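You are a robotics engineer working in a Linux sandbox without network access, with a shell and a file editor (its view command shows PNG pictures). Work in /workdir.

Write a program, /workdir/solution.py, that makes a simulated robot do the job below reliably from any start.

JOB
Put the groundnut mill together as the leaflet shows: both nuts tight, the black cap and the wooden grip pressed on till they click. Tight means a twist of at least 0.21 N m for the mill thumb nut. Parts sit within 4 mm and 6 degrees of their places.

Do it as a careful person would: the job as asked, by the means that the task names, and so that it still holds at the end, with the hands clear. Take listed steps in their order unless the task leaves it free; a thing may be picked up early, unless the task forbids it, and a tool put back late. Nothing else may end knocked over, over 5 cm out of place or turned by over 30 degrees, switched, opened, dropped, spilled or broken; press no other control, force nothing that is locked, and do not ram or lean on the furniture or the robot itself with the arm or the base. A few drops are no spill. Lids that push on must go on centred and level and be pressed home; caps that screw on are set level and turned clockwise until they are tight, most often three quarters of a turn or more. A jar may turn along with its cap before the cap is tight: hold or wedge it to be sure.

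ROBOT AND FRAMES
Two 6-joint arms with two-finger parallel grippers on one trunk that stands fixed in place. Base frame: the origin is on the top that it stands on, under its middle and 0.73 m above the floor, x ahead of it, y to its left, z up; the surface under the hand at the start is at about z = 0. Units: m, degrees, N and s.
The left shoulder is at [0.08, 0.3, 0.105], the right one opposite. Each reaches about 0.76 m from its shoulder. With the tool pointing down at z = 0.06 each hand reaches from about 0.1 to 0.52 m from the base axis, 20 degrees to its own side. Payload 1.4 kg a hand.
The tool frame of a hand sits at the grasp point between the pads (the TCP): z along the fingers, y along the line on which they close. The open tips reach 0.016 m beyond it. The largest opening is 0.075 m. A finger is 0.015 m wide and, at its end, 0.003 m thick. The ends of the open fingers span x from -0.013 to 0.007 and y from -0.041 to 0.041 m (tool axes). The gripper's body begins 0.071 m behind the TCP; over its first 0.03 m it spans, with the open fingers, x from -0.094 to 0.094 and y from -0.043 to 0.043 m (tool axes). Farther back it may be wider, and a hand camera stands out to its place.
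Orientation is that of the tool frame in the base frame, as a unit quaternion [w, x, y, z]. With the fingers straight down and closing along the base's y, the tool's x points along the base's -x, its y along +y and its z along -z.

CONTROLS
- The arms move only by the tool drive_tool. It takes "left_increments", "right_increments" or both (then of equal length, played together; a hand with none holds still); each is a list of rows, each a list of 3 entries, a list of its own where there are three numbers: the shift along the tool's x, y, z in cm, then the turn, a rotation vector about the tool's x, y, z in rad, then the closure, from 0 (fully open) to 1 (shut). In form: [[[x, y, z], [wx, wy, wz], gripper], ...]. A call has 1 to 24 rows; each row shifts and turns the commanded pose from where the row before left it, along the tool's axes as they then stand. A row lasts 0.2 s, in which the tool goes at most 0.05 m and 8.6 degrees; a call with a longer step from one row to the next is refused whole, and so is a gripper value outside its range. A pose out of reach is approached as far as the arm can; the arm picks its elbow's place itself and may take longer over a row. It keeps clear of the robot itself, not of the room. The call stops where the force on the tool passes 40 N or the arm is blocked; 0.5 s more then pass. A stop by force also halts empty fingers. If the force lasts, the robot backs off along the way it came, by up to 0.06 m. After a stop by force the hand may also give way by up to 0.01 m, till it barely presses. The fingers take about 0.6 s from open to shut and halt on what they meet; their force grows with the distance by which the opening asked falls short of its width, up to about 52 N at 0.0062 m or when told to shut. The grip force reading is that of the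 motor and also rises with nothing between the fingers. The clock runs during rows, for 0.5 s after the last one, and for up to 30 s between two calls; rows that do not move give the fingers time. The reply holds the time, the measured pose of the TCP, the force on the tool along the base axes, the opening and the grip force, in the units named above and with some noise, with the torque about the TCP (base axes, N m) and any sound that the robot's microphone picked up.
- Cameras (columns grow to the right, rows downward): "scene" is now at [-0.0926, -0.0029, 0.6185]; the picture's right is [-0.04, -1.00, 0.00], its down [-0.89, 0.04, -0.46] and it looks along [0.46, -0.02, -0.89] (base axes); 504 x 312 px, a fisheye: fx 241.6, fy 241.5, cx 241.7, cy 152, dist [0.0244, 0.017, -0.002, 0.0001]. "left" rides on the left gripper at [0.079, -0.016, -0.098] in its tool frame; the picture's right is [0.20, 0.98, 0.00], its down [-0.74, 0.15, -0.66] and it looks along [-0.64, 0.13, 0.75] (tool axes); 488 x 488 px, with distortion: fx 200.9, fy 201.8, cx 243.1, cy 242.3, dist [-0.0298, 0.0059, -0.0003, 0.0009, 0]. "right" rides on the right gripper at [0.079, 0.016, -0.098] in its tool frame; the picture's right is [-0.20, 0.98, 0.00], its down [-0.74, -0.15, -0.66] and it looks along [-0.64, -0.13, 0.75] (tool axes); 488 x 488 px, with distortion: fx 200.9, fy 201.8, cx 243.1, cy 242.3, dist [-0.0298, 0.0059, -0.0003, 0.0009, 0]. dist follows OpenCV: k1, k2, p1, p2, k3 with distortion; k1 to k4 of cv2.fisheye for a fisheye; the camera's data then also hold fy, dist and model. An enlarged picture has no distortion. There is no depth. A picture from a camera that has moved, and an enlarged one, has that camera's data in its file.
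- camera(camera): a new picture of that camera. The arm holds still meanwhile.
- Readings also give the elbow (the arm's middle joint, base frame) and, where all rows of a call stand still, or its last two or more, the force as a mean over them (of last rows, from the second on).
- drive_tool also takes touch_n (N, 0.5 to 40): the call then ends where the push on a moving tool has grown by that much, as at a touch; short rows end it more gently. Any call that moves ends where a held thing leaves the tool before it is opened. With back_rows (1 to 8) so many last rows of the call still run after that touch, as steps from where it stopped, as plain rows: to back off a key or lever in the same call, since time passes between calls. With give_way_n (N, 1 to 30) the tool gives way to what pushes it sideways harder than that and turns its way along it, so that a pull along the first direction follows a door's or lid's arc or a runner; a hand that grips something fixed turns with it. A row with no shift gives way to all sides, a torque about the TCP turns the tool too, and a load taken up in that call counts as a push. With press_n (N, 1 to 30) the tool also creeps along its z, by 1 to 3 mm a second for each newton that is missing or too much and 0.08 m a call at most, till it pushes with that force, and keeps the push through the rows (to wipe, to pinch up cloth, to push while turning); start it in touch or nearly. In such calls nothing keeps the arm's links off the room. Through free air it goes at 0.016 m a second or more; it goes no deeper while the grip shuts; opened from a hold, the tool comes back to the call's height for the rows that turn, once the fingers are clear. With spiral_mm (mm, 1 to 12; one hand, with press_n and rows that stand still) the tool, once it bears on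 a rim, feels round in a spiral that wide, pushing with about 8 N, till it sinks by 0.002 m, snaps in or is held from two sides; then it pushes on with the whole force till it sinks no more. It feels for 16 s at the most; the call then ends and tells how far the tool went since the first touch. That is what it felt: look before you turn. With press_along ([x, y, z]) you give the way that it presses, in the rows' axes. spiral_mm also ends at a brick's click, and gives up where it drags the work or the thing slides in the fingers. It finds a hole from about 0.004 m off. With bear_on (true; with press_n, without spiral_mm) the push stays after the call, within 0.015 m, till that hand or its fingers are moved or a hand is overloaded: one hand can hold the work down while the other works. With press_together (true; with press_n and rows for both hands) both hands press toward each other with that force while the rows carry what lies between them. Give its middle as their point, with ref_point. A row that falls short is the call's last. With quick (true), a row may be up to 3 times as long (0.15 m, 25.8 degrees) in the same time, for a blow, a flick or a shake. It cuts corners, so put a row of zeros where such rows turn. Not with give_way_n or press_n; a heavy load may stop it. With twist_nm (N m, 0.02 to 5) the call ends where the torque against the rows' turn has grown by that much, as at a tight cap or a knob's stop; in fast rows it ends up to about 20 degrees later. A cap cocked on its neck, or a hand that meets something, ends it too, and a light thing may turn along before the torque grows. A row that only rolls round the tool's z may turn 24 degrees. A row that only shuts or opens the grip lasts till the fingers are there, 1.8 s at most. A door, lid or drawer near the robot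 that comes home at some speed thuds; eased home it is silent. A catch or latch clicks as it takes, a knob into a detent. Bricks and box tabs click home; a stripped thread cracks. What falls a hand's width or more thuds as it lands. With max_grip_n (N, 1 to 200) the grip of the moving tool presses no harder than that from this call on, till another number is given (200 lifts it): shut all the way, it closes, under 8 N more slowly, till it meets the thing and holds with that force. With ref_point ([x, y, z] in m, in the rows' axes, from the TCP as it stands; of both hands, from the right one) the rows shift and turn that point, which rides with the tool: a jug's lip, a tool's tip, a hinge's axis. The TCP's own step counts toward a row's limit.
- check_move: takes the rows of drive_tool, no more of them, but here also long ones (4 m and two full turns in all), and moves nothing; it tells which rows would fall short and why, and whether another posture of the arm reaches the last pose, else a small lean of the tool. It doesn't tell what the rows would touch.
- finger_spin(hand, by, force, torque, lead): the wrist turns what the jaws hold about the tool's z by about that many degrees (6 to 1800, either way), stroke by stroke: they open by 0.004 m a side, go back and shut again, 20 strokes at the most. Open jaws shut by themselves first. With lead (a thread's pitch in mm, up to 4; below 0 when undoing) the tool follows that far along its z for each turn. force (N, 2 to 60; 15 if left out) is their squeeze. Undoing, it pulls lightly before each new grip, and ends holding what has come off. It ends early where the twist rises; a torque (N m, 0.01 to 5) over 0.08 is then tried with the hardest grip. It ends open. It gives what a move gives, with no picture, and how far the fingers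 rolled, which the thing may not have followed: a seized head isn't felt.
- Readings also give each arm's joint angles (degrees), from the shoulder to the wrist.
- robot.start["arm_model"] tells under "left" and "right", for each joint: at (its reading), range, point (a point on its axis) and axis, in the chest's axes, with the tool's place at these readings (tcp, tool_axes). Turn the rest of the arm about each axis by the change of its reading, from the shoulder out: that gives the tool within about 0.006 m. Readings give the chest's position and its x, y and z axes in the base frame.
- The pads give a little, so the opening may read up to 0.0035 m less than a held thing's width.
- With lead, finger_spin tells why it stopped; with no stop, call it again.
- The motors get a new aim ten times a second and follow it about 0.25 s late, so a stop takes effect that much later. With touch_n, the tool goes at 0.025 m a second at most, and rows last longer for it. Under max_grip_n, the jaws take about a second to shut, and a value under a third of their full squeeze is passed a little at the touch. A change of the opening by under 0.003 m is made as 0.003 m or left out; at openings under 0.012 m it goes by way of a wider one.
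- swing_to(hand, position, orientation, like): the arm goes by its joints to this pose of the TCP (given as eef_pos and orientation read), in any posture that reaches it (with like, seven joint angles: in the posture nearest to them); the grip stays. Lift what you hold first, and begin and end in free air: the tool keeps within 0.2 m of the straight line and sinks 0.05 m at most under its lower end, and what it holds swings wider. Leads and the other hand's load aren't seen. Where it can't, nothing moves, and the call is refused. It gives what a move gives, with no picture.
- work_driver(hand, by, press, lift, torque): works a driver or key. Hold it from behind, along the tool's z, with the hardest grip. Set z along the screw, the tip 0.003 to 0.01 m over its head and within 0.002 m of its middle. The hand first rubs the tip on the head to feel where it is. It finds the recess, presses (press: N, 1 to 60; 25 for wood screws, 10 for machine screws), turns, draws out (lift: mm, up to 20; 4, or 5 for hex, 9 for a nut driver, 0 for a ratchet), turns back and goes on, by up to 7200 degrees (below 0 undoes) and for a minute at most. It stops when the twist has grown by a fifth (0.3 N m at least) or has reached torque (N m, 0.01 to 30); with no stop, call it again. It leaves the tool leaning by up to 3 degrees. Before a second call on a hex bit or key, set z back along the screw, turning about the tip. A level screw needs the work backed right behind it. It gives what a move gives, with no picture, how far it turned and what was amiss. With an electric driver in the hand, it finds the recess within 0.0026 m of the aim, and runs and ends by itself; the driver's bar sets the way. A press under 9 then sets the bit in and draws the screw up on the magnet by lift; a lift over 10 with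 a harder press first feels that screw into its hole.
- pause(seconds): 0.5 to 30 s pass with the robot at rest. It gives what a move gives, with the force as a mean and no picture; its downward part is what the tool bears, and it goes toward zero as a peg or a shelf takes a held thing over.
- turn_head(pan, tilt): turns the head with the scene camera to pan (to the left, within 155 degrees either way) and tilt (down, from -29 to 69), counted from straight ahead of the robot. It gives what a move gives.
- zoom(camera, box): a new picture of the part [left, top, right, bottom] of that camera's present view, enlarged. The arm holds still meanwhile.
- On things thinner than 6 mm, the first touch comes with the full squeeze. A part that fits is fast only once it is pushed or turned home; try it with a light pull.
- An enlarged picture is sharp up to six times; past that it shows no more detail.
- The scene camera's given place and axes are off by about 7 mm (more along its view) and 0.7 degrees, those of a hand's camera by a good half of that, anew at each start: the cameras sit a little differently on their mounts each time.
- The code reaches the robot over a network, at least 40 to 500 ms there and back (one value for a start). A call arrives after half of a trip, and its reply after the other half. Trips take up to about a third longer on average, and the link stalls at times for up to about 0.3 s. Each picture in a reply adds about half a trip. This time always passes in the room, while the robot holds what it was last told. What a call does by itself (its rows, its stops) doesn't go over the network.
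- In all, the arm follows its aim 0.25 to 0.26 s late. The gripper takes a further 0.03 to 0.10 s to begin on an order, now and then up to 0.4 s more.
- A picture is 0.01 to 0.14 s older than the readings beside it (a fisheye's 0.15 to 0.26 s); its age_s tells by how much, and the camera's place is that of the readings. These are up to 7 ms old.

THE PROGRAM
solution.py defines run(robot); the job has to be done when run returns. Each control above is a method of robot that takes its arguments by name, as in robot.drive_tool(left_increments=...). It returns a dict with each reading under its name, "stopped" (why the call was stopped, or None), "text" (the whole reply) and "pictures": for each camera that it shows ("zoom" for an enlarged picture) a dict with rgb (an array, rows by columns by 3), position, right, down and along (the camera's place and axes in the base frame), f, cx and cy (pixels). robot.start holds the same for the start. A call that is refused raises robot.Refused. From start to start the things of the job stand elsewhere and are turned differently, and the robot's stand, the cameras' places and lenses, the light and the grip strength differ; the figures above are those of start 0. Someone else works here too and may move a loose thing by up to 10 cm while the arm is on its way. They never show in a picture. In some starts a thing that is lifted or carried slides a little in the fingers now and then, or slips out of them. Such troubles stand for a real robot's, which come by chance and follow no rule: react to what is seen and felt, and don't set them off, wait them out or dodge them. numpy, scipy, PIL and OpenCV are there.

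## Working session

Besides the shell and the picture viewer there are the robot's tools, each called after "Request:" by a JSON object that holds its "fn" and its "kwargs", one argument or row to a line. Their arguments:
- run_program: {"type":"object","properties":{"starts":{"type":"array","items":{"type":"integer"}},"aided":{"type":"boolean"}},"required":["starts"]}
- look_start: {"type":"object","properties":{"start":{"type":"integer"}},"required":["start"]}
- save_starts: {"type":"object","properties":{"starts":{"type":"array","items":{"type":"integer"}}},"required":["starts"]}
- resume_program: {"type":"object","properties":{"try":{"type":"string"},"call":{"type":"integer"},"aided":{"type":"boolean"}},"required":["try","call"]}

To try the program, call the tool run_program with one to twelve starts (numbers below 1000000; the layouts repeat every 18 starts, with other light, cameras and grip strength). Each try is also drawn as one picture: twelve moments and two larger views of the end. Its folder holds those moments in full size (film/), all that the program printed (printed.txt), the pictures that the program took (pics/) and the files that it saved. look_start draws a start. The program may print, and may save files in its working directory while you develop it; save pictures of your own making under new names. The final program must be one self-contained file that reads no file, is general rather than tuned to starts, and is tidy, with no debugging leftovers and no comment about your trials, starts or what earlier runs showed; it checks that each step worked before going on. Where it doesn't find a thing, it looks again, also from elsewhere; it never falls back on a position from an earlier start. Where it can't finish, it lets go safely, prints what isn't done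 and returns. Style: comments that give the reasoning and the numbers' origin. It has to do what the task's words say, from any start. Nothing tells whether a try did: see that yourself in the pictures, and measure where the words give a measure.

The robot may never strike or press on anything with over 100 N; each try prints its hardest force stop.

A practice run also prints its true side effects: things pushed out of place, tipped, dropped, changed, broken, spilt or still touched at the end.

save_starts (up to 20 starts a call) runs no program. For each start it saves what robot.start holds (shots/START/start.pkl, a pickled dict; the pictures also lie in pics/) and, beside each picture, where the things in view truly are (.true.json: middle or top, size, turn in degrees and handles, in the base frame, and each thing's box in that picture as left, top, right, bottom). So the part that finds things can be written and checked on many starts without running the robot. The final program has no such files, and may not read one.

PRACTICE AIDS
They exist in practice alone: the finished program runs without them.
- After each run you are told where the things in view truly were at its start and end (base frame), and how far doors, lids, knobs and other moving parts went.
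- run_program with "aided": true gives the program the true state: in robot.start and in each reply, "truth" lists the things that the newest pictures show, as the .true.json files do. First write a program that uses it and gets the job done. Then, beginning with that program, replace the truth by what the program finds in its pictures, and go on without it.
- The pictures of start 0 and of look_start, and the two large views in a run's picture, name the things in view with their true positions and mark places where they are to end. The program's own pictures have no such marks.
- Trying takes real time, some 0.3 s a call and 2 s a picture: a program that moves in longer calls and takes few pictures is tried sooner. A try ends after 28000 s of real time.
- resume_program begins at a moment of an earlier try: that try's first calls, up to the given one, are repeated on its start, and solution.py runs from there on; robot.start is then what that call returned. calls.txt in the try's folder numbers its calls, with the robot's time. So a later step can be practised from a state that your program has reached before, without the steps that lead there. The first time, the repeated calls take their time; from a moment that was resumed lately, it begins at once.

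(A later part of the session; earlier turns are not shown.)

```bash
cd /workdir/dev; cat pb_job.py pz_run.py
```

```text
# ----------------------------------------------------------------------------
# The job: the leaflet's steps, with the nuts, the crank, the cap and the grip.
# ----------------------------------------------------------------------------
PITCH = 1.25 * MM  # of the M8 studs
SWIVEL = 7 * DEG  # a row's turn
ON_PIN = pose((PIN * MM, 0, 15.3 * MM))  # where the grip rests on the crank until it is pressed


class Assembler(Fitter):
    def begin(self):
        """Folds the arms away, sets the hands' cameras right and surveys the table."""
        for arm in self.arms:
            self.travel(arm, pose([0.33, arm.tool[1, 3], 0.3], hand_axes(0, 50 * DEG)))
            self.park(arm)
            arm.find_mount()
        self.robot.turn_head(pan=8, tilt=54)
        self.head = View(self.robot.camera(camera="scene")["pictures"]["scene"])
        self.survey()

    def persist(self, action, *details, tries=6):
        """Tries an action until it works."""
        for attempt in range(tries):
            try:
                if attempt:
                    self.recover()
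                return action(*details)
            except Exception as trouble:  # a refused call or a fit gone astray is met in the same way
                print("Mishap:", trouble)
                if attempt == tries - 1:
                    raise

    def recover(self):
        """Gets the hands free after a mishap. A part that has slipped out
        on its peg has slid down it; any other will have to be looked for."""
        if self.hold and self.hold.empty and self.hold.threaded:
            self.let_go(self.move)
        elif self.hold and self.hold.empty:
            self.hold.part.T = self.hold.pose
            self.forget(self.hold.part)
            self.hold = None
        self.back_off()
        if self.blind > 1:  # the stand may have been moved
            self.blind = 0
            self.survey()

    def withdraw(self):
        """Leaves the hands empty and clear of the mill."""
        self.recover()
        if self.hold:
            self.set_aside(self.move.source)
        for arm in self.arms:
            self.park(arm)

    def do_step(self, step):
        seat = SEATS[step]
        self.persist(self.fetch_early)
        self.persist(self.bring, step, tries=10)
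        self.persist(self.check_seated, step, tries=4)
        if seat.name == "spindle" and any(self.missing(later.name) for later in SEATS[step + 1:]):
            self.persist(self.survey)  # in its holder it may have hidden something
        if seat.name == "nut":
            self.persist(self.tighten, self.fitted[step], seat, tries=3)
        if seat.name == "collar":
            self.persist(self.see_hexagon, tries=3)
        if step >= CAP:
            self.persist(self.secure, step, tries=5)

    def fetch_early(self):
        if self.hold:
            self.resume_move()
        for part, self.move in iter(self.early_move, None):
            self.failures = 0
            self.take(part, self.move)
            self.resume_move()

    def bring(self, step):
        """Brings a part to its seat, by way of the table if no one grasp serves at both ends."""
        name = SEATS[step].name
        while len(self.fitted) == step:
            if self.hold:
                self.resume_move()
                continue
            if name == "grip":
                self.turn_crank(4 * DEG)
            if not self.named(name):
                self.survey()
            if not self.named(name):
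                self.look_around(name)
            part = self.named(name)[0]
            self.move, self.failures = self.choose_move(part, step), 0
            self.take(part, self.move)

    def resume_move(self):
        """Ends the move of the held part, planned anew from how it now sits in the fingers. If it cannot
        get to its seat so, or that keeps failing, it is set down to be taken anew; the spindle would topple."""
        hold, move, self.failures = self.hold, self.move, self.failures + 1
        if not move.seat:
            return self.set_aside(*[move.target, move.source][self.failures > 2:])
        (merit,), (move.target,), (move.twist,) = self.seat_merits(
            self.space(hold.arm), hold.arm, move.seat, [hold.grasp.as_held(hold.T)])
        if hold.part.name != "spindle" and (merit < -0.1 or self.failures > 2):
            return self.set_aside(move.source)
        try:
            self.start_on(move)
            self.send_home(move)
        except Trouble:
            self.mishaps.append((hold.arm, hold.tool_for(move.at(move.seat.top + 9 * MM, move.twist))))
            raise

    def send_home(self, move):
        seat = move.seat
        if seat.name == "crank":
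            self.engage(move)
        elif not self.lower(move.at(seat.release)):
            raise Trouble(f"the {seat.name} binds on its way down")
        if seat.name == "cap":
            self.press()
        self.let_go(move)

    def check_seated(self, step):
        part, seat = self.fitted[step], SEATS[step]
        rise = self.rise_of(self.arm_out(), part, part.fall + 0.006)
        if rise > (11 if seat.name == "nut" else 4) * MM:  # a nut rests 7.5 mm up, where its thread begins
            self.reseat(step, rise)
            raise Trouble(f"the {seat.name} had stuck {rise / MM:.0f} mm above its place")

    def arm_out(self):
        """The arm that is out; one is brought out if both are parked."""
        arm = min(self.arms, key=is_parked)
        if is_parked(arm) or arm.at_mill is None:
            self.bring_out(arm)
        return arm

    def reseat(self, step, rise=0.0):
        """Takes hold of a part that is on its peg but not home, and sends it home."""
        part, seat = self.fitted[step], SEATS[step]
        home, part.T = part.T, shifted(part.T, rise * UP)
        move = self.best_pick(part, 0)
        move.seat = seat
        try:
            if move.merit < ENOUGH:
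                raise Trouble(f"no hand gets at the {seat.name} on the mill")
            self.take_hold(part, move)
            self.hold.threaded = True
            self.observe()
            self.send_home(move)
        finally:
            if self.hold:
                self.let_go(move)
            part.T = home

    # ---- the nuts

    def widest_swivel(self, nut):
        """The arm and the tool poses, a row apart and clockwise, with which the nut
        can be turned farthest in one stroke. No arm can point straight down this high
        up, so the tilted hand swivels round the stud, where finger_spin would roll it."""
        best = None, []
        for arm in self.arms:
            space = self.space(arm, [nut])
            ahead = np.arctan2(*(nut.T[:2, 3] - arm.linkage.base[:2])[::-1])
            spun = np.array([upright(nut.T[:3, 3], ahead + a) for a in np.arange(17, -18, -1) * SWIVEL])
            for tilt in (30, 24, 18, 12):
                tools = spun @ Grasp((0, 0, 13), 0, tilt, 29.2, depth=7).tool
                able = space.merit(arm, lifted(tools, [0, 8 * MM, 35 * MM]), 0.044).min(1) > 0.15
                runs = np.split(np.arange(len(tools)), np.flatnonzero(np.diff(able)) + 1)
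                run = max((run for run in runs if able[run[0]]), key=len, default=[])[:19]
                if len(run) > len(best[1]):
                    best = arm, tools[run]
        if len(best[1]) < 8:
            raise Trouble("no arm has room to turn the nut")
        return best

    def tighten(self, nut, seat):
        """Screws a nut down, stroke by stroke, and then twists it tight."""
        arm, tools = self.widest_swivel(nut)
        self.bring_out(arm)
        rise, at, gap = self.rise_of(arm, nut, 8 * MM), len(tools) // 2, 0.044
        self.travel(arm, shifted(tools[at], (rise + 0.03) * UP), gap)
        for above in (0.012, 0.0):
            self.get_bearings(arm)
            arm.settle(shifted(tools[at], (rise + above) * UP))
        self.get_bearings(arm)
        sag, firm, turned = arm.sag, 0, 0.0
        while firm < 3:
            if turned > 2 * np.pi * 10:  # six turns take it down
                raise Trouble("the nut does not get tight")
            path = lifted(tools, [rise])[:, 0]
            arm.through(path[at::-1], gap=gap, sag=sag)
            arm.settle(path[0], within=1.5 * MM)
            sag = arm.sag
            if firm:
                # The arm overruns a stop and then pulls the nut back, so the last twists are slow.
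                path = [turned_about(path[0], -a * UP, nut.T[:3, 3]) for a in np.arange(0, 45, 2) * DEG]
            stopped = arm.through(path[1:], gap=0, twist_nm=0.45 if firm else 0.25)
            angle = -turn_of(arm.tool @ inverse(tools[0]))[2]
            at, turned = int(np.clip(round(angle / SWIVEL), 0, len(tools) - 1)), turned + max(angle, SWIVEL)
            rise = max(rise - PITCH * angle / (2 * np.pi), 0)
            # It is tight when two slow twists running are stopped, the second almost at once.
            firm = 0 if not stopped else firm + 1 if firm < 2 or angle < 12 * DEG else firm
        arm.set_gap(gap)
        arm.withdraw(0.04 * UP)
        if self.rise_of(arm, nut, 8 * MM) > 3 * MM:
            raise Trouble("the nut is hard to turn before it is down")

    # ---- the crank

    def see_hexagon(self):
        """Measures how the spindle's hexagon is turned."""
        arm, spindle = self.arm_out(), self.fitted[SPINDLE]
        view = arm.look(around(carry(spindle.T, [[0, 0, 0.175]]), 0.016))
        others = self.scene(spindle) + [arm.hand()]
        fits = [fit([view], spindle.kind.solids[1:], upright(spindle.T[:3, 3], yaw), others,
                    (1.5 * MM, np.array([0.2, 0.2, 4]) * DEG), reach=1.5 * MM) for yaw in np.arange(0, 60, 5) * DEG]
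        spindle.T = upright(spindle.T[:3, 3], yaw_of(max(fits, key=lambda f: f[1])[0]))

    def engage(self, move):
        """Lowers the crank over the hexagon, feeling for it to either side if it does not go at once."""
        hold, arm = self.hold, move.arm
        for twist in np.array([0, 8, -8, 16, -16, 24, -24]) * DEG:
            if twist:
                arm.line(hold.tool_for(move.at(TIP * MM - 7 * MM, twist)))
                self.observe()
            if self.lower(move.at(move.seat.release, twist), tries=1):
                move.target = upright(move.target[:3, 3], yaw_of(hold.pose))
                return
            arm.nudge(hold.point(), 6 * MM * UP)
        raise Trouble("the crank does not go over the hexagon")

    @property
    def astray(self):
        """How far the crank is turned from its place. Where its pin is tells that best."""
        pin = carry(inverse(self.stand) @ self.fitted[CRANK].T, [PIN * MM, 0, 0.035])
        return np.arctan2(-pin[1], -pin[0])

    def see_handle(self, arm):
        """Measures how the crank, with its grip if that is on, is turned and droops. Returns its pose."""
        crank, grips = self.fitted[CRANK], self.fitted[GRIP:]
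        handle = crank.kind.solids + [Placed(grip.kind.solids, ON_PIN) for grip in grips]
        self.get_bearings(arm)
        for turns in ((0, -6, 6), range(-180, 180, 8)):
            starts = [crank.T] + [self.stand @ upright((0, 0, 0), self.astray + a * DEG) @ DROOPING for a in turns]
            view = arm.look(around(np.vstack([carry(T, hull_of(handle[2:])) for T in starts]), 0.012))
            T, support = max((locate(view, handle, start, self.scene(crank, *grips) + [arm.hand()],
                                     (2 * MM, np.array([1, 1, 3]) * DEG), 6 * MM, np.zeros(3))
                              for start in starts), key=lambda f: f[1])
            if support > 0.38:
                crank.T = T
                for grip in grips:
                    grip.T = T @ ON_PIN
                return T
        raise Trouble("the crank does not show")

    def best_fork(self, height, width):
        """The arm and the tool poses that lead the crank's end farthest towards its place, with the
        fingers at `height` on either side of it. They need not turn with it within 50 degrees."""
        crank, best = self.fitted[CRANK], (0, None, None)
        # It trails the fingers by its play, so they go that much farther.
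        yaws = yaw_of(crank.T) - np.linspace(0, self.astray + np.sign(self.astray) * 1.2 / PIN,
                                             int(abs(self.astray) / (4 * DEG)) + 2)
        ends = [carry(turned_about(crank.T, (yaw - yaws[0]) * UP, crank.T[:3, 3]), [PIN * MM, 0, height * MM]) for yaw in yaws]
        for arm in self.arms:
            space = self.space(arm, [crank] + self.fitted[GRIP:])
            for heading, tilt in np.ndindex(24, 5):
                fork = Grasp((0, 0, 0), 15 * heading, 22 + 8 * tilt, width, floor=-12)
                tools, square = np.array([shifted(fork.tool, end) for end in ends]), np.abs(np.cos(yaws - 15 * heading * DEG))
                merits = np.where(square > 0.64, space.merit(arm, lifted(tools, [0, 0.03]), fork.gap).min(1), 0)
                count = np.argmin(np.r_[merits, 0] > ENOUGH)
                if count > 1:
                    worth = count + 0.4 * merits[:count].min() + 0.4 * square[count - 1] + 0.1 * (not is_parked(arm)) - fork.cost
                    best = max(best, (worth, arm, tools[:count]), key=lambda b: b[0])
        if best[1] is None:
            raise Trouble("no hand gets at the crank's end")
        return best[1:]

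    def turn_crank(self, within):
        """Turns the crank to its place. Its pin, or the grip's bulge, rides loosely between
        the fingers: squeezed, it would make the crank a lever that prises off the cap."""
        height, width = (57, 28.4) if self.fitted[GRIP:] else (32, 8)
        for stroke in range(6):
            arm = self.arm_out()
            self.vantage(arm, 0.02)
            self.see_handle(arm)
            if abs(self.astray) < within:
                return
            arm, tools = self.best_fork(height, width)
            self.bring_out(arm)
            self.travel(arm, shifted(tools[0], 0.035 * UP), (width + 22) * MM)
            for above in (0.018, 0.0):
                self.get_bearings(arm)
                arm.settle(shifted(tools[0], above * UP))
            self.get_bearings(arm)
            arm.settle(tools[0])
            arm.through(tools[1:], gap=(width + 2.5) * MM, touch_n=20)
            hub = self.fitted[CRANK].T[:3, 3]
            turned = swing(*((T[:3, 3] - hub) * [1, 1, 0] for T in (tools[0], arm.tool)))
            for part in [self.fitted[CRANK]] + self.fitted[GRIP:]:
                part.T = turned_about(part.T, turned, hub)
            for _ in range(4):  # the last of the way it goes by eye
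                arm_of_crank = self.see_handle(arm)[:3, 0] * PIN * MM
                if not 0.35 * within < abs(self.astray) < 8 * DEG:
                    break
                arm.nudge((0, 0, 0), self.astray * np.cross(arm_of_crank, UP), 2)
            arm.set_gap((width + 22) * MM)
            arm.withdraw(0.035 * UP)
        raise Trouble("the crank does not stay in its place")

    # ---- the cap and the grip

    @property
    def clicks(self):
        """How many of the two push fits are home: each snaps as it goes on and pops if it comes off."""
        return self.sounds.count("snap") - self.sounds.count("pop")

    def secure(self, step):
        """Sees to it that the cap has clicked, and in the last step that the grip has too."""
        if step == GRIP and self.clicks < 2:
            self.squeeze()
        if self.clicks < 1 + (step == GRIP) and (step == CAP or "pop" in self.sounds):
            self.reseat(CAP)
        if step == GRIP and self.clicks >= 2:
            self.turn_crank(2 * DEG)  # 3 mm at the grip
        if self.clicks < 1 + (step == GRIP):
            raise Trouble(f"the {SEATS[step].name} does not click")

    def press(self):
        """Presses the held cap down until it snaps home, and takes the force off again.
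        The arm stops itself at 40 N; a steeper rise carries it a little past that."""
        arm, point, relaxed, before = self.hold.arm, self.hold.point(), self.hold.arm.aim, self.clicks
        for pace in (1, 2, 3):
            for _ in range(15 // pace):
                if arm.nudge(point, -2 * MM * pace * UP, 2, force=3.5 * pace) or self.clicks > before:
                    break
            arm.send(np.linspace(arm.aim, relaxed, 5))
            if self.clicks > before:
                return
            self.observe()

    def best_clamp(self):
        """The arm, and the tool's pose on the crank, with one open finger under the crank's end and the
        other over the grip. Coming along the crank is best: a chance touch then does not turn it."""
        crank = self.fitted[CRANK]
        clamps = [Grasp((PIN, 0, 35.6), 180 + h, 90, 71, depth=10, slant=s, cost=abs(h) / 100)
                  for h in range(-80, 81, 10) for s in (-90, 90)]
        tools = np.array([[crank.T @ c.tool @ pose((0, 0, -back)) for back in (0.008, 0.03, 0.06)] for c in clamps])
        merits = np.array([self.space(arm, [crank, self.fitted[GRIP]]).merit(arm, tools, WIDEST).min(1)
                           for arm in self.arms])
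        if merits.max() < ENOUGH:
            raise Trouble("no hand gets round the crank and its grip")
        merits = np.where(merits >= ENOUGH, np.minimum(merits, 0.4) - [c.cost for c in clamps], -np.inf)
        arm, clamp = np.unravel_index(np.argmax(merits), merits.shape)
        return self.arms[arm], clamps[clamp].tool

    def squeeze(self):
        """Presses the grip home between the jaws. Pushing down on it instead would make
        the crank a lever that prises off the cap. The two just fit into the open jaws."""
        self.turn_crank(10 * DEG)
        arm, clamp = self.best_clamp()
        tips = np.array([3, 0, 16]) * MM
        self.bring_out(arm)
        self.travel(arm, self.fitted[CRANK].T @ clamp @ pose((0, 0, -0.06)), WIDEST)
        for back in (0.04, 0.028):
            arm.settle(self.see_handle(arm) @ clamp @ pose((0, 0, -back)), tips)
        for attempt in range(12):
            miss, forward = carry(self.see_handle(arm) @ clamp, tips) - carry(arm.tool, tips), arm.tool[:3, 2]
            ahead = miss @ forward
            if length(miss) < 2.5 * MM:
                break
            # With under 2 mm to spare above and below, the jaws go on only while they are at the right height.
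            going = min(ahead, 10 * MM) if abs(miss @ arm.tool[:3, 1]) < 1.2 * MM or ahead < 12 * MM else 0
            arm.nudge(tips, miss + (going - ahead) * forward, 2)
        else:
            raise Trouble("the jaws do not get round the crank and its grip")
        heard = len(self.sounds)
        for attempt in range(3):
            if "snap" not in self.sounds[heard:]:
                arm.set_gap(WIDEST)
                arm.set_gap(0)
        # While it is held, the crank is set straight along the bridge.
        end = [PIN * MM, 0, 0]
        arm.nudge(tips, (carry(self.stand @ DROOPING, end) - carry(self.see_handle(arm), end)) * [1, 1, 0], 2)
        arm.set_gap(WIDEST)
        arm.nudge(tips, -0.045 * arm.tool[:3, 2], 6)


def run(robot):
    job, done = Assembler(robot), 0
    try:
        job.persist(job.begin, tries=3)
        for step in range(len(SEATS)):
            job.do_step(step)
            done += 1
    except Exception as trouble:
        print(f"Giving up: {trouble}. Not done:", ", ".join(seat.name for seat in SEATS[done:]))
    else:
        print("The mill is together.")
    try:
        job.persist(job.withdraw, tries=3)
    except Exception:
        print("The hands could not be taken clear.")
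        if job.hold:
            job.hold.arm.set_gap(job.hold.grasp.gap)
```

```bash
cd /workdir/dev; cat p9_plan.py p7_plan.py
```

```text
# ----------------------------------------------------------------------------
# Choosing the arm and the grasp with which to move a part.
# ----------------------------------------------------------------------------
class Move:
    """A part goes from `source` to `target` (its poses, each spun about its own axis to
    suit the grasp): onto its seat, which it enters turned by `twist`, or onto the table."""

    def __init__(self, merit, arm, grasp, source, target, twist=0.0, seat=None):
        self.merit, self.arm, self.grasp = merit, arm, grasp
        self.source, self.target, self.twist, self.seat = source, target, twist, seat

    def at(self, height, twist=0.0):
        """The part's pose over its target."""
        return shifted(self.target @ upright((0, 0, 0), twist), (height - self.target[2, 3]) * UP)


def approach(name, grasp, T):
    """The offset from which the hand goes straight to its grasp on a part at T."""
    tool = T @ grasp.tool
    if name == "spindle" and T[2, 2] > 0.9:
        return -0.045 * tool[:3, 2]
    if name == "hopper":
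        return 0.045 * T[:3, :3] @ grasp.up
    near = carry(T, KINDS[name].skin)
    near = near[np.linalg.norm((near - tool[:3, 3])[:, :2], axis=1) < 0.03]
    return UP * (near[:, 2].max() - tool[2, 3] + 0.035)


ENOUGH = 0.08  # the least merit with which a move is tried


def best_pair(picks, puts, grasps):
    """The grasp that serves best at both ends of a move, and its merit (None if none serves)."""
    both = np.minimum(picks, puts)
    merits = np.where(both > ENOUGH, both - [g.cost for g in grasps], -np.inf)
    i = int(np.argmax(merits + 0.2 * (picks + puts)))
    return i, merits[i] if both[i] > ENOUGH else None


class Planner(Table):
    def __init__(self, robot):
        super().__init__(robot)
        self.mishaps = []  # (arm, tool pose) wherever taking or seating a part has failed

    def wary(self, arm, tools, merits):
        """Marks down the merits of tool poses close to those that have failed; three failures rule one out."""
        for failed, T in self.mishaps:
            near = ((np.linalg.norm(tools[..., :3, 3] - T[:3, 3], axis=-1) < 0.02)
                    & (np.sum(tools[..., :3, :3] * T[:3, :3], (-2, -1)) > 1 + 2 * np.cos(14 * DEG)))
            merits = np.where(near & (failed is arm), 0.6 * np.minimum(merits, 0.3), merits)
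        return merits

    def pick_merits(self, space, arm, name, T, grasps):
        """For each grasp, how well the arm can take the part from T, and in which spin."""
        spun, lying = alike(KINDS[name], T), T[2, 2] < 0.9 and name != "hopper"
        tools = spun[None] @ np.array([g.start for g in grasps])[:, None]
        ways = np.zeros(tools.shape[:2] + (4, 3))
        for i, grasp in enumerate(grasps):
            way = T[:3, :3].T @ approach(name, grasp, T)
            ways[i] = np.array([0, 0.6, 1.3, 0])[:, None] * (T[:3, :3] @ way if lying else (spun[:, :3, :3] @ way)[:, None])
        ways[..., 3, 2] = 0.058
        tools = np.repeat(tools[:, :, None], 4, 2)
        tools[..., :3, 3] += ways
        merits = space.merit(arm, tools, [g.gap for g in grasps]).min(2)
        # Of equally good ways, the one with the wrist straightest; the closing line level.
        q = np.nan_to_num(arm.joints(tools[:, :, 0]))
        merits = merits - 0.1 * np.abs(q[..., 5]) - lying * np.abs(tools[:, :, 0, 2, 1]) * (merits > 0) * merits
        merits = self.wary(arm, tools[:, :, 0], merits)
        return merits.max(1), spun[merits.argmax(1)]

    def seat_merits(self, space, arm, seat, grasps):
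        """For each grasp, how well the arm can bring it to its seat,
        in which spin, and with which twist."""
        spun = alike(KINDS[seat.name], self.stand @ seat.place)
        heights = np.linspace(seat.top + 9 * MM, seat.release + 4 * MM, 4) - seat.height
        twists, astray = np.zeros(1), np.zeros(len(spun))
        if seat.name == "bridge":  # above the studs it is free to turn on the spindle
            twists = np.array([0, -15, 15, -30, 30]) * DEG
        if seat.name == "crank":  # it goes on in any of the hexagon's six ways, and is turned to its place later
            hexagon_yaw = yaw_of(self.fitted[SPINDLE].T) if len(self.fitted) > SPINDLE else 0.0
            astray = wrap(hexagon_yaw - yaw_of(spun[0]) + np.arange(6) * 60 * DEG)
            spun = np.array([spun[0] @ upright((0, 0, 0), a) for a in astray])
        ways = np.array([[[shifted(T @ upright((0, 0, 0), twist * (z == heights[0])), z * UP) for z in heights]
                          for twist in twists] for T in spun])
        paths = ways @ np.array([g.tool for g in grasps])[:, None, None, None]
        roll = np.nan_to_num(arm.joints(paths[..., -1, :, :]))[..., 5]
        merits = space.merit(arm, paths, [g.width + 8 * MM for g in grasps]).min(-1)
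        merits -= 0.1 * np.abs(roll) + 0.2 * np.abs(twists) + 0.15 * np.abs(astray)[:, None]
        merits = self.wary(arm, paths[..., 0, :, :], merits)
        spin, twist = np.divmod(merits.reshape(len(grasps), -1).argmax(1), len(twists))
        return merits.max((1, 2)), spun[spin], twists[twist]

    def space_at(self, arm, part, step):
        """The free space as it will be when the given step begins."""
        earlier = SEATS[len(self.fitted):step]
        return self.space(arm, [part] + [p for seat in earlier for p in self.named(seat.name)],
                          [Part(seat.name, self.stand @ seat.place) for seat in earlier])

    def seat_ways(self, part, step):
        """For each arm: the space at that step, the grasps with which it can seat the part, and how."""
        # With a hand nearer level, the camera would not see the peg. The grip leaves no choice.
        grasps, ways = np.array([g for g in grasps_for(part) if g.tool[2, 2] < -0.5 or part.name == "grip"]), []
        for arm in self.arms:
            space = self.space_at(arm, part, step)
            merits, targets, twists = self.seat_merits(space, arm, SEATS[step], grasps)
            able = merits > ENOUGH
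            if able.any():
                ways.append((arm, space, grasps[able], merits[able], targets[able], twists[able]))
        return ways

    def direct_move(self, part, T, step, ways):
        """The best way to take a part from T straight to its seat, or None."""
        moves = []
        for arm, space, grasps, puts, targets, twists in ways:
            picks, sources = self.pick_merits(space, arm, part.name, T, grasps)
            i, merit = best_pair(picks, puts, grasps)
            if merit is not None:
                moves.append(Move(merit, arm, grasps[i], sources[i], targets[i], twists[i], SEATS[step]))
        return max(moves, key=lambda move: move.merit, default=None)

    def free_spots(self, part, rest):
        """Poses on clear table in the head's sight, those in easy reach of both arms first."""
        spots = grid((0.14, -0.28), (0.5, min(self.left_edge - 0.08, 0.4)), 0.03)
        things = np.vstack([carry(self.stand, STAND_SKIN), self.clutter]
                           + [carry(p.T, p.kind.skin) for p in self.loose if p is not part])
        room = cKDTree(things * [1, 1, 0]).query(spots)[0] - np.linalg.norm(
            (carry(rest, part.kind.corners) - carry(rest, part.kind.middle))[:, :2], axis=1).max() * (
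            {"crank": 0.6, "bridge": 0.6, "spindle": 0.3}.get(part.name, 1))
        eye = self.head.eye[:3, 3]
        seen = np.isinf(first_hit(self.scene(part), eye, unit(spots - eye)))
        worth = np.minimum(room, 0.05) - 0.1 * np.linalg.norm(spots - [0.3, 0, 0], axis=1)
        chosen = []
        for spot in spots[np.argsort(-worth)][((room > 0.012) & seen)[np.argsort(-worth)]]:
            if all(length(spot - other) > 0.05 for other in chosen):
                chosen.append(spot)
        period = part.kind.period if rest[2, 2] ** 2 > 0.9 else 2 * np.pi
        rest, tree = shifted(rest, -carry(rest, part.kind.middle) * [1, 1, 0]), cKDTree(things * [1, 1, 0])
        poses = [upright(spot, yaw) @ rest for spot in chosen for yaw in np.arange(0, period + 1e-6, 30 * DEG)]
        return [T for T in poses if tree.query(carry(T, part.kind.skin) * [1, 1, 0])[0].min() > 0.012]

    def staging_move(self, part, step, ways):
        """The best way to set a part down where it can go on to its seat from, or None."""
        grasps, starts, best = np.array(grasps_for(part)), [], None
        for arm in self.arms:
            space = self.space(arm, [part])
            picks, sources = self.pick_merits(space, arm, part.name, part.T, grasps)
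            able = np.argsort(-picks + [g.cost for g in grasps])[:min(np.sum(picks > ENOUGH), 40)]
            if len(able):
                starts.append((arm, space, grasps[able], picks[able], sources[able]))
        # A toppled part may have to be turned on its side first, or round on it.
        rests = rests_of(part.name)[part.name == "spindle":1 + part.toppled]
        for tried, T in enumerate(T for rest in rests for T in self.free_spots(part, rest)):
            if not starts or best and best.merit > 0.9 - 0.01 * tried:
                break
            onward = self.direct_move(part, T, step, ways)
            for arm, space, some, picks, sources in starts * bool(onward):
                puts, targets = self.pick_merits(space, arm, part.name, T, [g.as_held(inverse(g.tool)) for g in some])
                i, merit = best_pair(picks, puts, some)
                if merit is not None:
                    merit = min(merit, onward.merit) + 0.2 * (merit + onward.merit)
                    if best is None or merit > best.merit:
                        best = Move(merit, arm, some[i], sources[i], targets[i])
        return best

    def choose_move(self, part, step):
        ways = self.seat_ways(part, step)
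        direct = self.direct_move(part, part.T, step, ways)
        if direct and (direct.merit > 0.3 or part.staged):
            return direct
        staging = part.staged < 6 and self.staging_move(part, step, ways)
        if staging and (direct is None or staging.merit > direct.merit + 0.35):
            return staging
        if direct is None:
            raise Trouble(f"no arm can bring the {part.name} from where it lies")
        return direct

    def best_pick(self, part, step):
        """The best way to take hold of a part where it is, when the given step begins."""
        grasps, moves = grasps_for(part), []
        for arm in self.arms:
            picks, sources = self.pick_merits(self.space_at(arm, part, step), arm, part.name, part.T, grasps)
            i = best_pair(picks, picks, grasps)[0]
            moves.append(Move(picks[i], arm, grasps[i], sources[i], sources[i]))
        return max(moves, key=lambda move: move.merit)

    def early_move(self):
        """A part that the growing mill would put out of reach, and a move that fetches it now (else None)."""
        for step in range(len(self.fitted) + 1, len(SEATS)):
            for part in self.named(SEATS[step].name):
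                part.reach = part.reach or self.best_pick(part, step).merit
                if part.reach < 0.25 and self.best_pick(part, 0).merit > max(part.reach, ENOUGH) + 0.05:
                    move = self.staging_move(part, step, self.seat_ways(part, step))
                    if move:
                        return part, move
        return None


# ----------------------------------------------------------------------------
# Free space, grasps and routes.
# ----------------------------------------------------------------------------
def hand_balls():
    """Balls (x, y, z, radius in tool axes) that cover a shut hand and its camera, and the
    way each goes as the hand opens. A finger is a wedge that widens away from the camera."""
    balls = []
    for z, xs, radius, out in ((13.5, (-2, 3.5), 2.5, 1.3), (7.5, (-9, -3, 3), 3.2, 2.2), (0, (-15, -6, 3.5), 4.5, 3),
                               (-11, (-24, -11, 2), 6.5, 4.5), (-24, (-35, -18, -1), 9, 7.5),
                               (-40, (-54, -29, -3), 12, 10.5), (-59, (-82, -56, -30, -4), 14, 12.5)):
        balls += [(x, side * out, z, radius) for x in xs for side in (-1, 1)]
    sides = [np.sign(ball[1]) for ball in balls]
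    balls += [(x, y, -84, 16) for x in (-82, -57, -32, -7) for y in (-28, 0, 28)]
    balls += [(-68, 0, -105, 30), (-40, 0, -125, 33), (-44, 0, -162, 36), (12, 0, -119, 12), (42, 0, -116, 16),
              (84, -16, -111, 22), (84, 16, -111, 22)]
    return np.array(balls) * MM, np.pad(sides, (0, len(balls) - len(sides))) / 2


HAND, OPENS = hand_balls()


def hand_centres(T, gap):
    """Where the hand's balls are, for rows of tool poses."""
    return (HAND[:, :3] @ T[:, :3, :3].transpose(0, 2, 1) + T[:, None, :3, 3]
            + OPENS[:, None] * (T[:, :3, 1] * np.reshape(gap, (-1, 1)))[:, None])


def arm_balls(linkage, q):
    """Centres of balls of radius LINK that cover the arm from shoulder to wrist."""
    shoulder, elbow, wrist, cross = np.moveaxis(linkage.skeleton(q), -2, 0)
    flat = unit((cross - linkage.base) * [1, 1, 0])
    motor = cross + 0.045 * np.cross(unit(cross - wrist), np.cross(UP, flat))
    return np.stack([shoulder + s * (elbow - shoulder) for s in (0.2, 0.4, 0.6, 0.8)]
                    + [elbow + s * (wrist - elbow) for s in (0, 0.2, 0.4, 0.6, 0.8, 1)] + [cross, motor], -2)


LINK = 0.042


def robot_rods(linkage, q):
    """Rods (end, end, radius) round the trunk, both arms' feet and one arm at rest. The robot
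    keeps a hand, reckoned as fully open and where it is read to be, out of them. Their sizes
    are fitted to where check_move stops a hand; the metal itself is some 12 mm slimmer."""
    shoulder, elbow, wrist, cross = linkage.skeleton(q)
    x, y = linkage.base[:2]
    rods = [((0, 0, 0), (0, 0, 0.04), 55), ((-0.01, 0, 0), (-0.01, 0, 0.65), 35), (shoulder, shoulder, 52),
            (shoulder, elbow, 42), (elbow, wrist, 42), (cross, linkage.tool(q)[:3, 3], 110)]
    rods += [((x, side - 0.07, 0.039), (x, side + 0.07, 0.039), 44) for side in (y, -y)]
    return [(np.array(a), np.array(b), radius * MM) for a, b, radius in rods]


def from_line(points, a, b):
    """The distances from points to the stretch from a to b."""
    along, off = unit(b - a), points - a
    return np.linalg.norm(off - np.clip(off @ along, 0, length(b - a))[..., None] * along, axis=-1)


class Space:
    """What is in the way: the table, points on the things on it, the wall on its left and the robot."""

    def __init__(self, points, wall, rods):
        self.tree, self.wall, self.rods = cKDTree(points), wall, rods

    def from_robot(self, centres, radii):
        """The least distance from each row of balls to the robot's rods, as a column."""
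        middles, least = centres.mean(1), np.full(len(centres), 0.08)
        size = np.max(np.linalg.norm(centres[0] - middles[0], axis=1) + radii) + 0.02
        for a, b, radius in self.rods:
            near = from_line(middles, a, b) < size + radius + least
            least[near] = np.minimum(least[near], (from_line(centres[near], a, b) - radii).min(1) - radius)
        return least[:, None]

    def room(self, centres, radii):
        gap = self.tree.query(centres, distance_upper_bound=float(np.max(radii)) + 0.04)[0]
        return np.minimum(np.minimum(gap, self.wall - centres[..., 1]) - radii, 0.04)

    def clearance(self, arm, q, gap, load=None):
        """The least distance from arm, hand and load (points in tool axes) to anything,
        for each row of joints. The fingertips may come five times as near to the table."""
        T = arm.tools(q)
        links = arm_balls(arm.linkage, q + arm.offsets) + arm.drift
        centres, small = hand_centres(T, gap), HAND[:, 3] < 0.01
        least = [self.room(centres[:, small], HAND[small, 3]), self.room(centres[:, ~small], HAND[~small, 3]),
                 self.room(links, LINK), (centres[..., 2] - HAND[:, 3]) * np.where(HAND[:, 2] > -0.02, 5, 1)]
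        # The readings' error shifts with the posture, so room from the robot's guard counts half.
        least += [self.from_robot(hand_centres(arm.linkage.tool(q), WIDEST), HAND[:, 3]) / 2 + 2 * MM,
                  self.from_robot(centres, HAND[:, 3] - 0.012), self.from_robot(links[:, 4:], LINK)]
        # The hand against its own upper arm and base; check_move stops the camera 90 and 118 mm from them.
        own = np.concatenate([links[:, :4], np.tile(arm.linkage.base + arm.drift + UP * [[-0.03], [0.02]], (len(q), 1, 1))], 1)
        apart = np.linalg.norm(centres[:, [0, 1, -10, -8, -2, -1], None] - own[:, None], axis=3)
        least += [apart[:, :4].min(2) - LINK - 0.035, apart[:, 4:, :4].min(2) - 0.083, apart[:, 4:, 4:].min(2) - 0.11]
        if load is not None:
            points = load @ T[:, :3, :3].transpose(0, 2, 1) + T[:, None, :3, 3]
            least += [self.room(points, 0.002), points[..., 2], self.from_robot(points, -0.01),
                      np.linalg.norm(points[:, :, None] - own[:, None], axis=3).min(2) - LINK - 0.01]
        return np.min([each.min(1) for each in least], 0)

    def merit(self, arm, tools, gaps):
        """How good tool poses are, from 0 (only just possible) to 1 (ample room and reach).
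        There is one gap of the fingers for all, or one for each entry of the first axis."""
        q = arm.joints(tools.reshape(-1, 4, 4))
        gaps = np.repeat(gaps, len(q) // np.size(gaps))
        merit = np.minimum((arm.linkage.slack(q) - 3 * DEG) / (10 * DEG), 1)
        able = merit > 0
        if able.any():
            merit[able] = np.minimum(merit[able], (self.clearance(arm, q[able], gaps[able]) - 3 * MM) / (9 * MM))
        return merit.reshape(tools.shape[:-2])

    def route(self, arm, goal, gap, load=None):
        """Joint angles that lead from where the arm is to `goal` through free air, over a
        net of way points. In a tight spot the margin shrinks and the net grows denser."""
        ends = np.array([arm.q, goal])
        if self.clearance(arm, ends[1:], gap, load)[0] < 0:
            raise Trouble(f"there is no room for the {arm.side} arm where it is to go")
        raised = arm.joints(lifted(arm.tools(ends), [0.025, 0.05, 0.09, 0.15])).reshape(-1, 6)
        back = arm.joints([T @ pose((0, 0, -d)) for T in arm.tools(ends) for d in (0.04, 0.08)])
        net = arm.joints(spread_out(arm, (0.2, 0.29, 0.38, 0.47), ((0.1, 15), (0.18, 25), (0.27, 42), (0.36, 70))))
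        scatter = np.random.default_rng(0).normal(0, np.array([6, 6, 8, 12, 15, 20]) * DEG, (80, 1, 6))
        for margin, more in ((0.022, 0), (0.012, 0), (0.012, 80), (0.005, 80)):
            nodes = np.vstack([raised, back, net, (ends + scatter[:more]).reshape(-1, 6)])
            nodes = nodes[arm.linkage.slack(nodes) > 3 * DEG]
            nodes = np.vstack([ends, nodes[self.clearance(arm, nodes, gap, load) > min(margin, 0.008)]])
            chain = self.shortest_way(arm, nodes, gap, load, margin)
            if chain:
                return nodes[chain]
        raise Trouble(f"there is no free way for the {arm.side} arm")

    def shortest_way(self, arm, nodes, gap, load, margin):
        """The nodes that lead from the first to the second, or None. Legs are checked only as needed."""
        places, tight = arm.tools(nodes)[:, :3, 3], self.clearance(arm, nodes[:2], gap, load)
        far = np.linalg.norm(places[:, None] - places, axis=2) + 0.1 * np.linalg.norm(nodes[:, None] - nodes, axis=2)
        cost, checked = far + 0.03, set()
        for _ in range(500):
            total, before = dijkstra(cost, indices=0, return_predecessors=True)
            if not np.isfinite(total[1]):
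                break
            chain = [1]
            while chain[0]:
                chain.insert(0, before[chain[0]])
            legs = [leg for leg in zip(chain, chain[1:]) if leg not in checked]
            if not legs:
                return chain
            for i, j in legs:
                checked.add((i, j))
                q = np.linspace(nodes[i], nodes[j], int(far[i, j] / 0.012) + 2)
                # Close to a tight start or goal the margin may be as small as it is there.
                away = np.linalg.norm(arm.tools(q)[:, None, :3, 3] - places[:2], axis=2)
                needed = np.minimum(np.min(tight - 0.002 + 0.15 * away, 1), margin)
                if np.any(self.clearance(arm, q, gap, load) < needed):
                    cost[i, j] = cost[j, i] = np.inf
        return None


def spread_out(arm, radii, levels, turns=(0,)):
    """Tool poses all over an arm's share of the table. Levels are (height, tilt);
    `turns` head the hand aside from straight out."""
    azimuths = -np.sign(arm.linkage.base[1]) * np.arange(-30, 91, 15) * DEG
    return np.array([pose([*(arm.linkage.base[:2] + r * np.array([np.cos(a), np.sin(a)])), z],
                          hand_axes(a + aside * DEG, tilt * DEG))
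                     for a in azimuths for r in radii for z, tilt in levels for aside in turns])


class Grasp:
    """A way to hold a part: the tool's pose in the part's frame and the width
    between the pads (given in mm and degrees). `slant` leans the whole hand about its
    heading, for a sloping wall. `cost`, and a tilt other than the `best`, count against it."""

    def __init__(self, point, heading, tilt, width, floor=0.0, depth=None, slant=0.0, spare=18, cost=0.0, best=25):
        lean = turn(slant * DEG * np.array([np.cos(heading * DEG), np.sin(heading * DEG), 0]))
        axes = lean @ hand_axes(heading * DEG, tilt * DEG)
        if depth is None:
            # The pads take the point as deep between them as leaves the tips 3 mm over the floor.
            free = point[2] - floor - 3 - 6 * abs(axes[2, 0])
            depth = np.clip(16 - free / max(-axes[2, 2], 0.1), 3, 13)
        self.tool = self.start = pose((np.array(point) - axes @ [1, 0, depth]) * MM, axes)
        self.point, self.width, self.up = np.array(point) * MM, width * MM, lean @ UP
        self.gap = min(self.width + spare * MM, WIDEST)
        self.cost = cost + abs(abs(tilt) - best) / 200

    def as_held(self, T):
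        """This grasp with the part at T in the hand."""
        grasp = copy.copy(self)
        grasp.tool = grasp.start = inverse(T)
        return grasp

    def askew(self, degrees=(0, 0, 0), aside=0):
        """This grasp begun turned (about the part's axes) or some millimetres aside, for where
        the hand cannot get at the part squarely. The closing pads bring the part into line."""
        grasp = copy.copy(self)
        grasp.start = turned_about(self.tool, np.array(degrees) * DEG, self.point) @ pose((0, aside * MM, 0))
        grasp.gap = min(self.gap + 0.2 * MM * length(degrees), WIDEST)
        grasp.cost += length(degrees) / 100 + abs(aside) / 25
        return grasp


def grasps_for(part):
    """The ways to hold a part. One that has toppled may also be taken from its side or from below."""
    name, tilts = part.name, (-15, 0, 12, 22, 28, 34, 39, 43)
    steep = [50, 58, 66, 78, 90, 102, 114, 126, 133, 140, 160, -70, -90, -110, -126, -133, -140, -160] * bool(part.toppled)
    if name in ("lower burr", "upper burr"):
        return ([Grasp((0, 0, 9), 0, t, 56).askew(aside=aside) for t in tilts for aside in (0, -5, 5)]
                + [Grasp((0, 0, 8), 0, t, 56, depth=10) for t in steep])
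    if name == "bowl":
        return [Grasp((0, 0, 18), 0, t, 37.8, floor=5.3) for t in tilts]
    if name == "spindle":
        return [Grasp((0, 0, z), 0, t, 10, depth=13.5 + part.toppled, cost=(z - 125) / 150)
                for z in (125, 145) for t in (22, 28, 34, 39, 45, 55, *steep[1:])]
    if name == "hopper":
        # Across the wall, clear of the ears. The pads settle midway between the cone's slope and the upright rim.
        return [Grasp((48.5 * np.cos(a * DEG), 48.5 * np.sin(a * DEG), 40), a + 90 * s, t, 9, depth=5,
                      slant=17 * s, spare=24)
                for a in range(30, 151, 12) for s in (-1, 1) for t in (*tilts, *steep[:3])]
    if name == "bridge":
        # Across the middle ring the fingers can turn 24 degrees before they meet the bar.
        # Held by its far half, its near end would hide everything from the camera.
        return ([Grasp((-28, 0, 8), 0, t, 13.6, cost=0.15) for t in tilts]
                + [Grasp((0, 0, 8), h, t, 24, cost=0.01 * (24 - abs(h)))
                   for h in (-24, -16, 16, 24) for t in (*tilts, 48, 54)])
    if name == "crank":
        return [Grasp((x, 0, 7), h, t, 13.6).askew((0, 0, a))
                for x in (30, 55) for h in (0, 180) for t in (*tilts, 48, 54) for a in (0, -14, 14, -28, 28)]
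    if name == "grip":  # the less the hand is tilted at the pin, the more of the mill its camera sees
        return [Grasp((0, 0, 20), 0, s * t, 23.6, depth=9, best=58).askew((a, 0, 0))
                for s in (-1, 1) for t in range(50, 131, 8) for a in (0, -20, 20)]
    height, width = {"worm": (22, 24.2), "nut": (13, 29.2), "collar": (19, 22), "cap": (11, 22)}[name]
    return ([Grasp((0, 0, height), 0, t, width) for t in tilts]
            + [Grasp((0, 0, height), 0, t, width, depth=10 if abs(t) < 130 else 12) for t in steep])


def alike(kind, T):
    """The poses in which a part at T looks the same."""
    period = kind.period or 10 * DEG
    return np.array([T @ upright((0, 0, 0), a) for a in np.arange(0, 2 * np.pi - 1e-6, period)])


def lifted(poses, heights):
    out = np.repeat(poses[..., None, :, :], len(heights), -3)
    out[..., 2, 3] += heights
    return out
```

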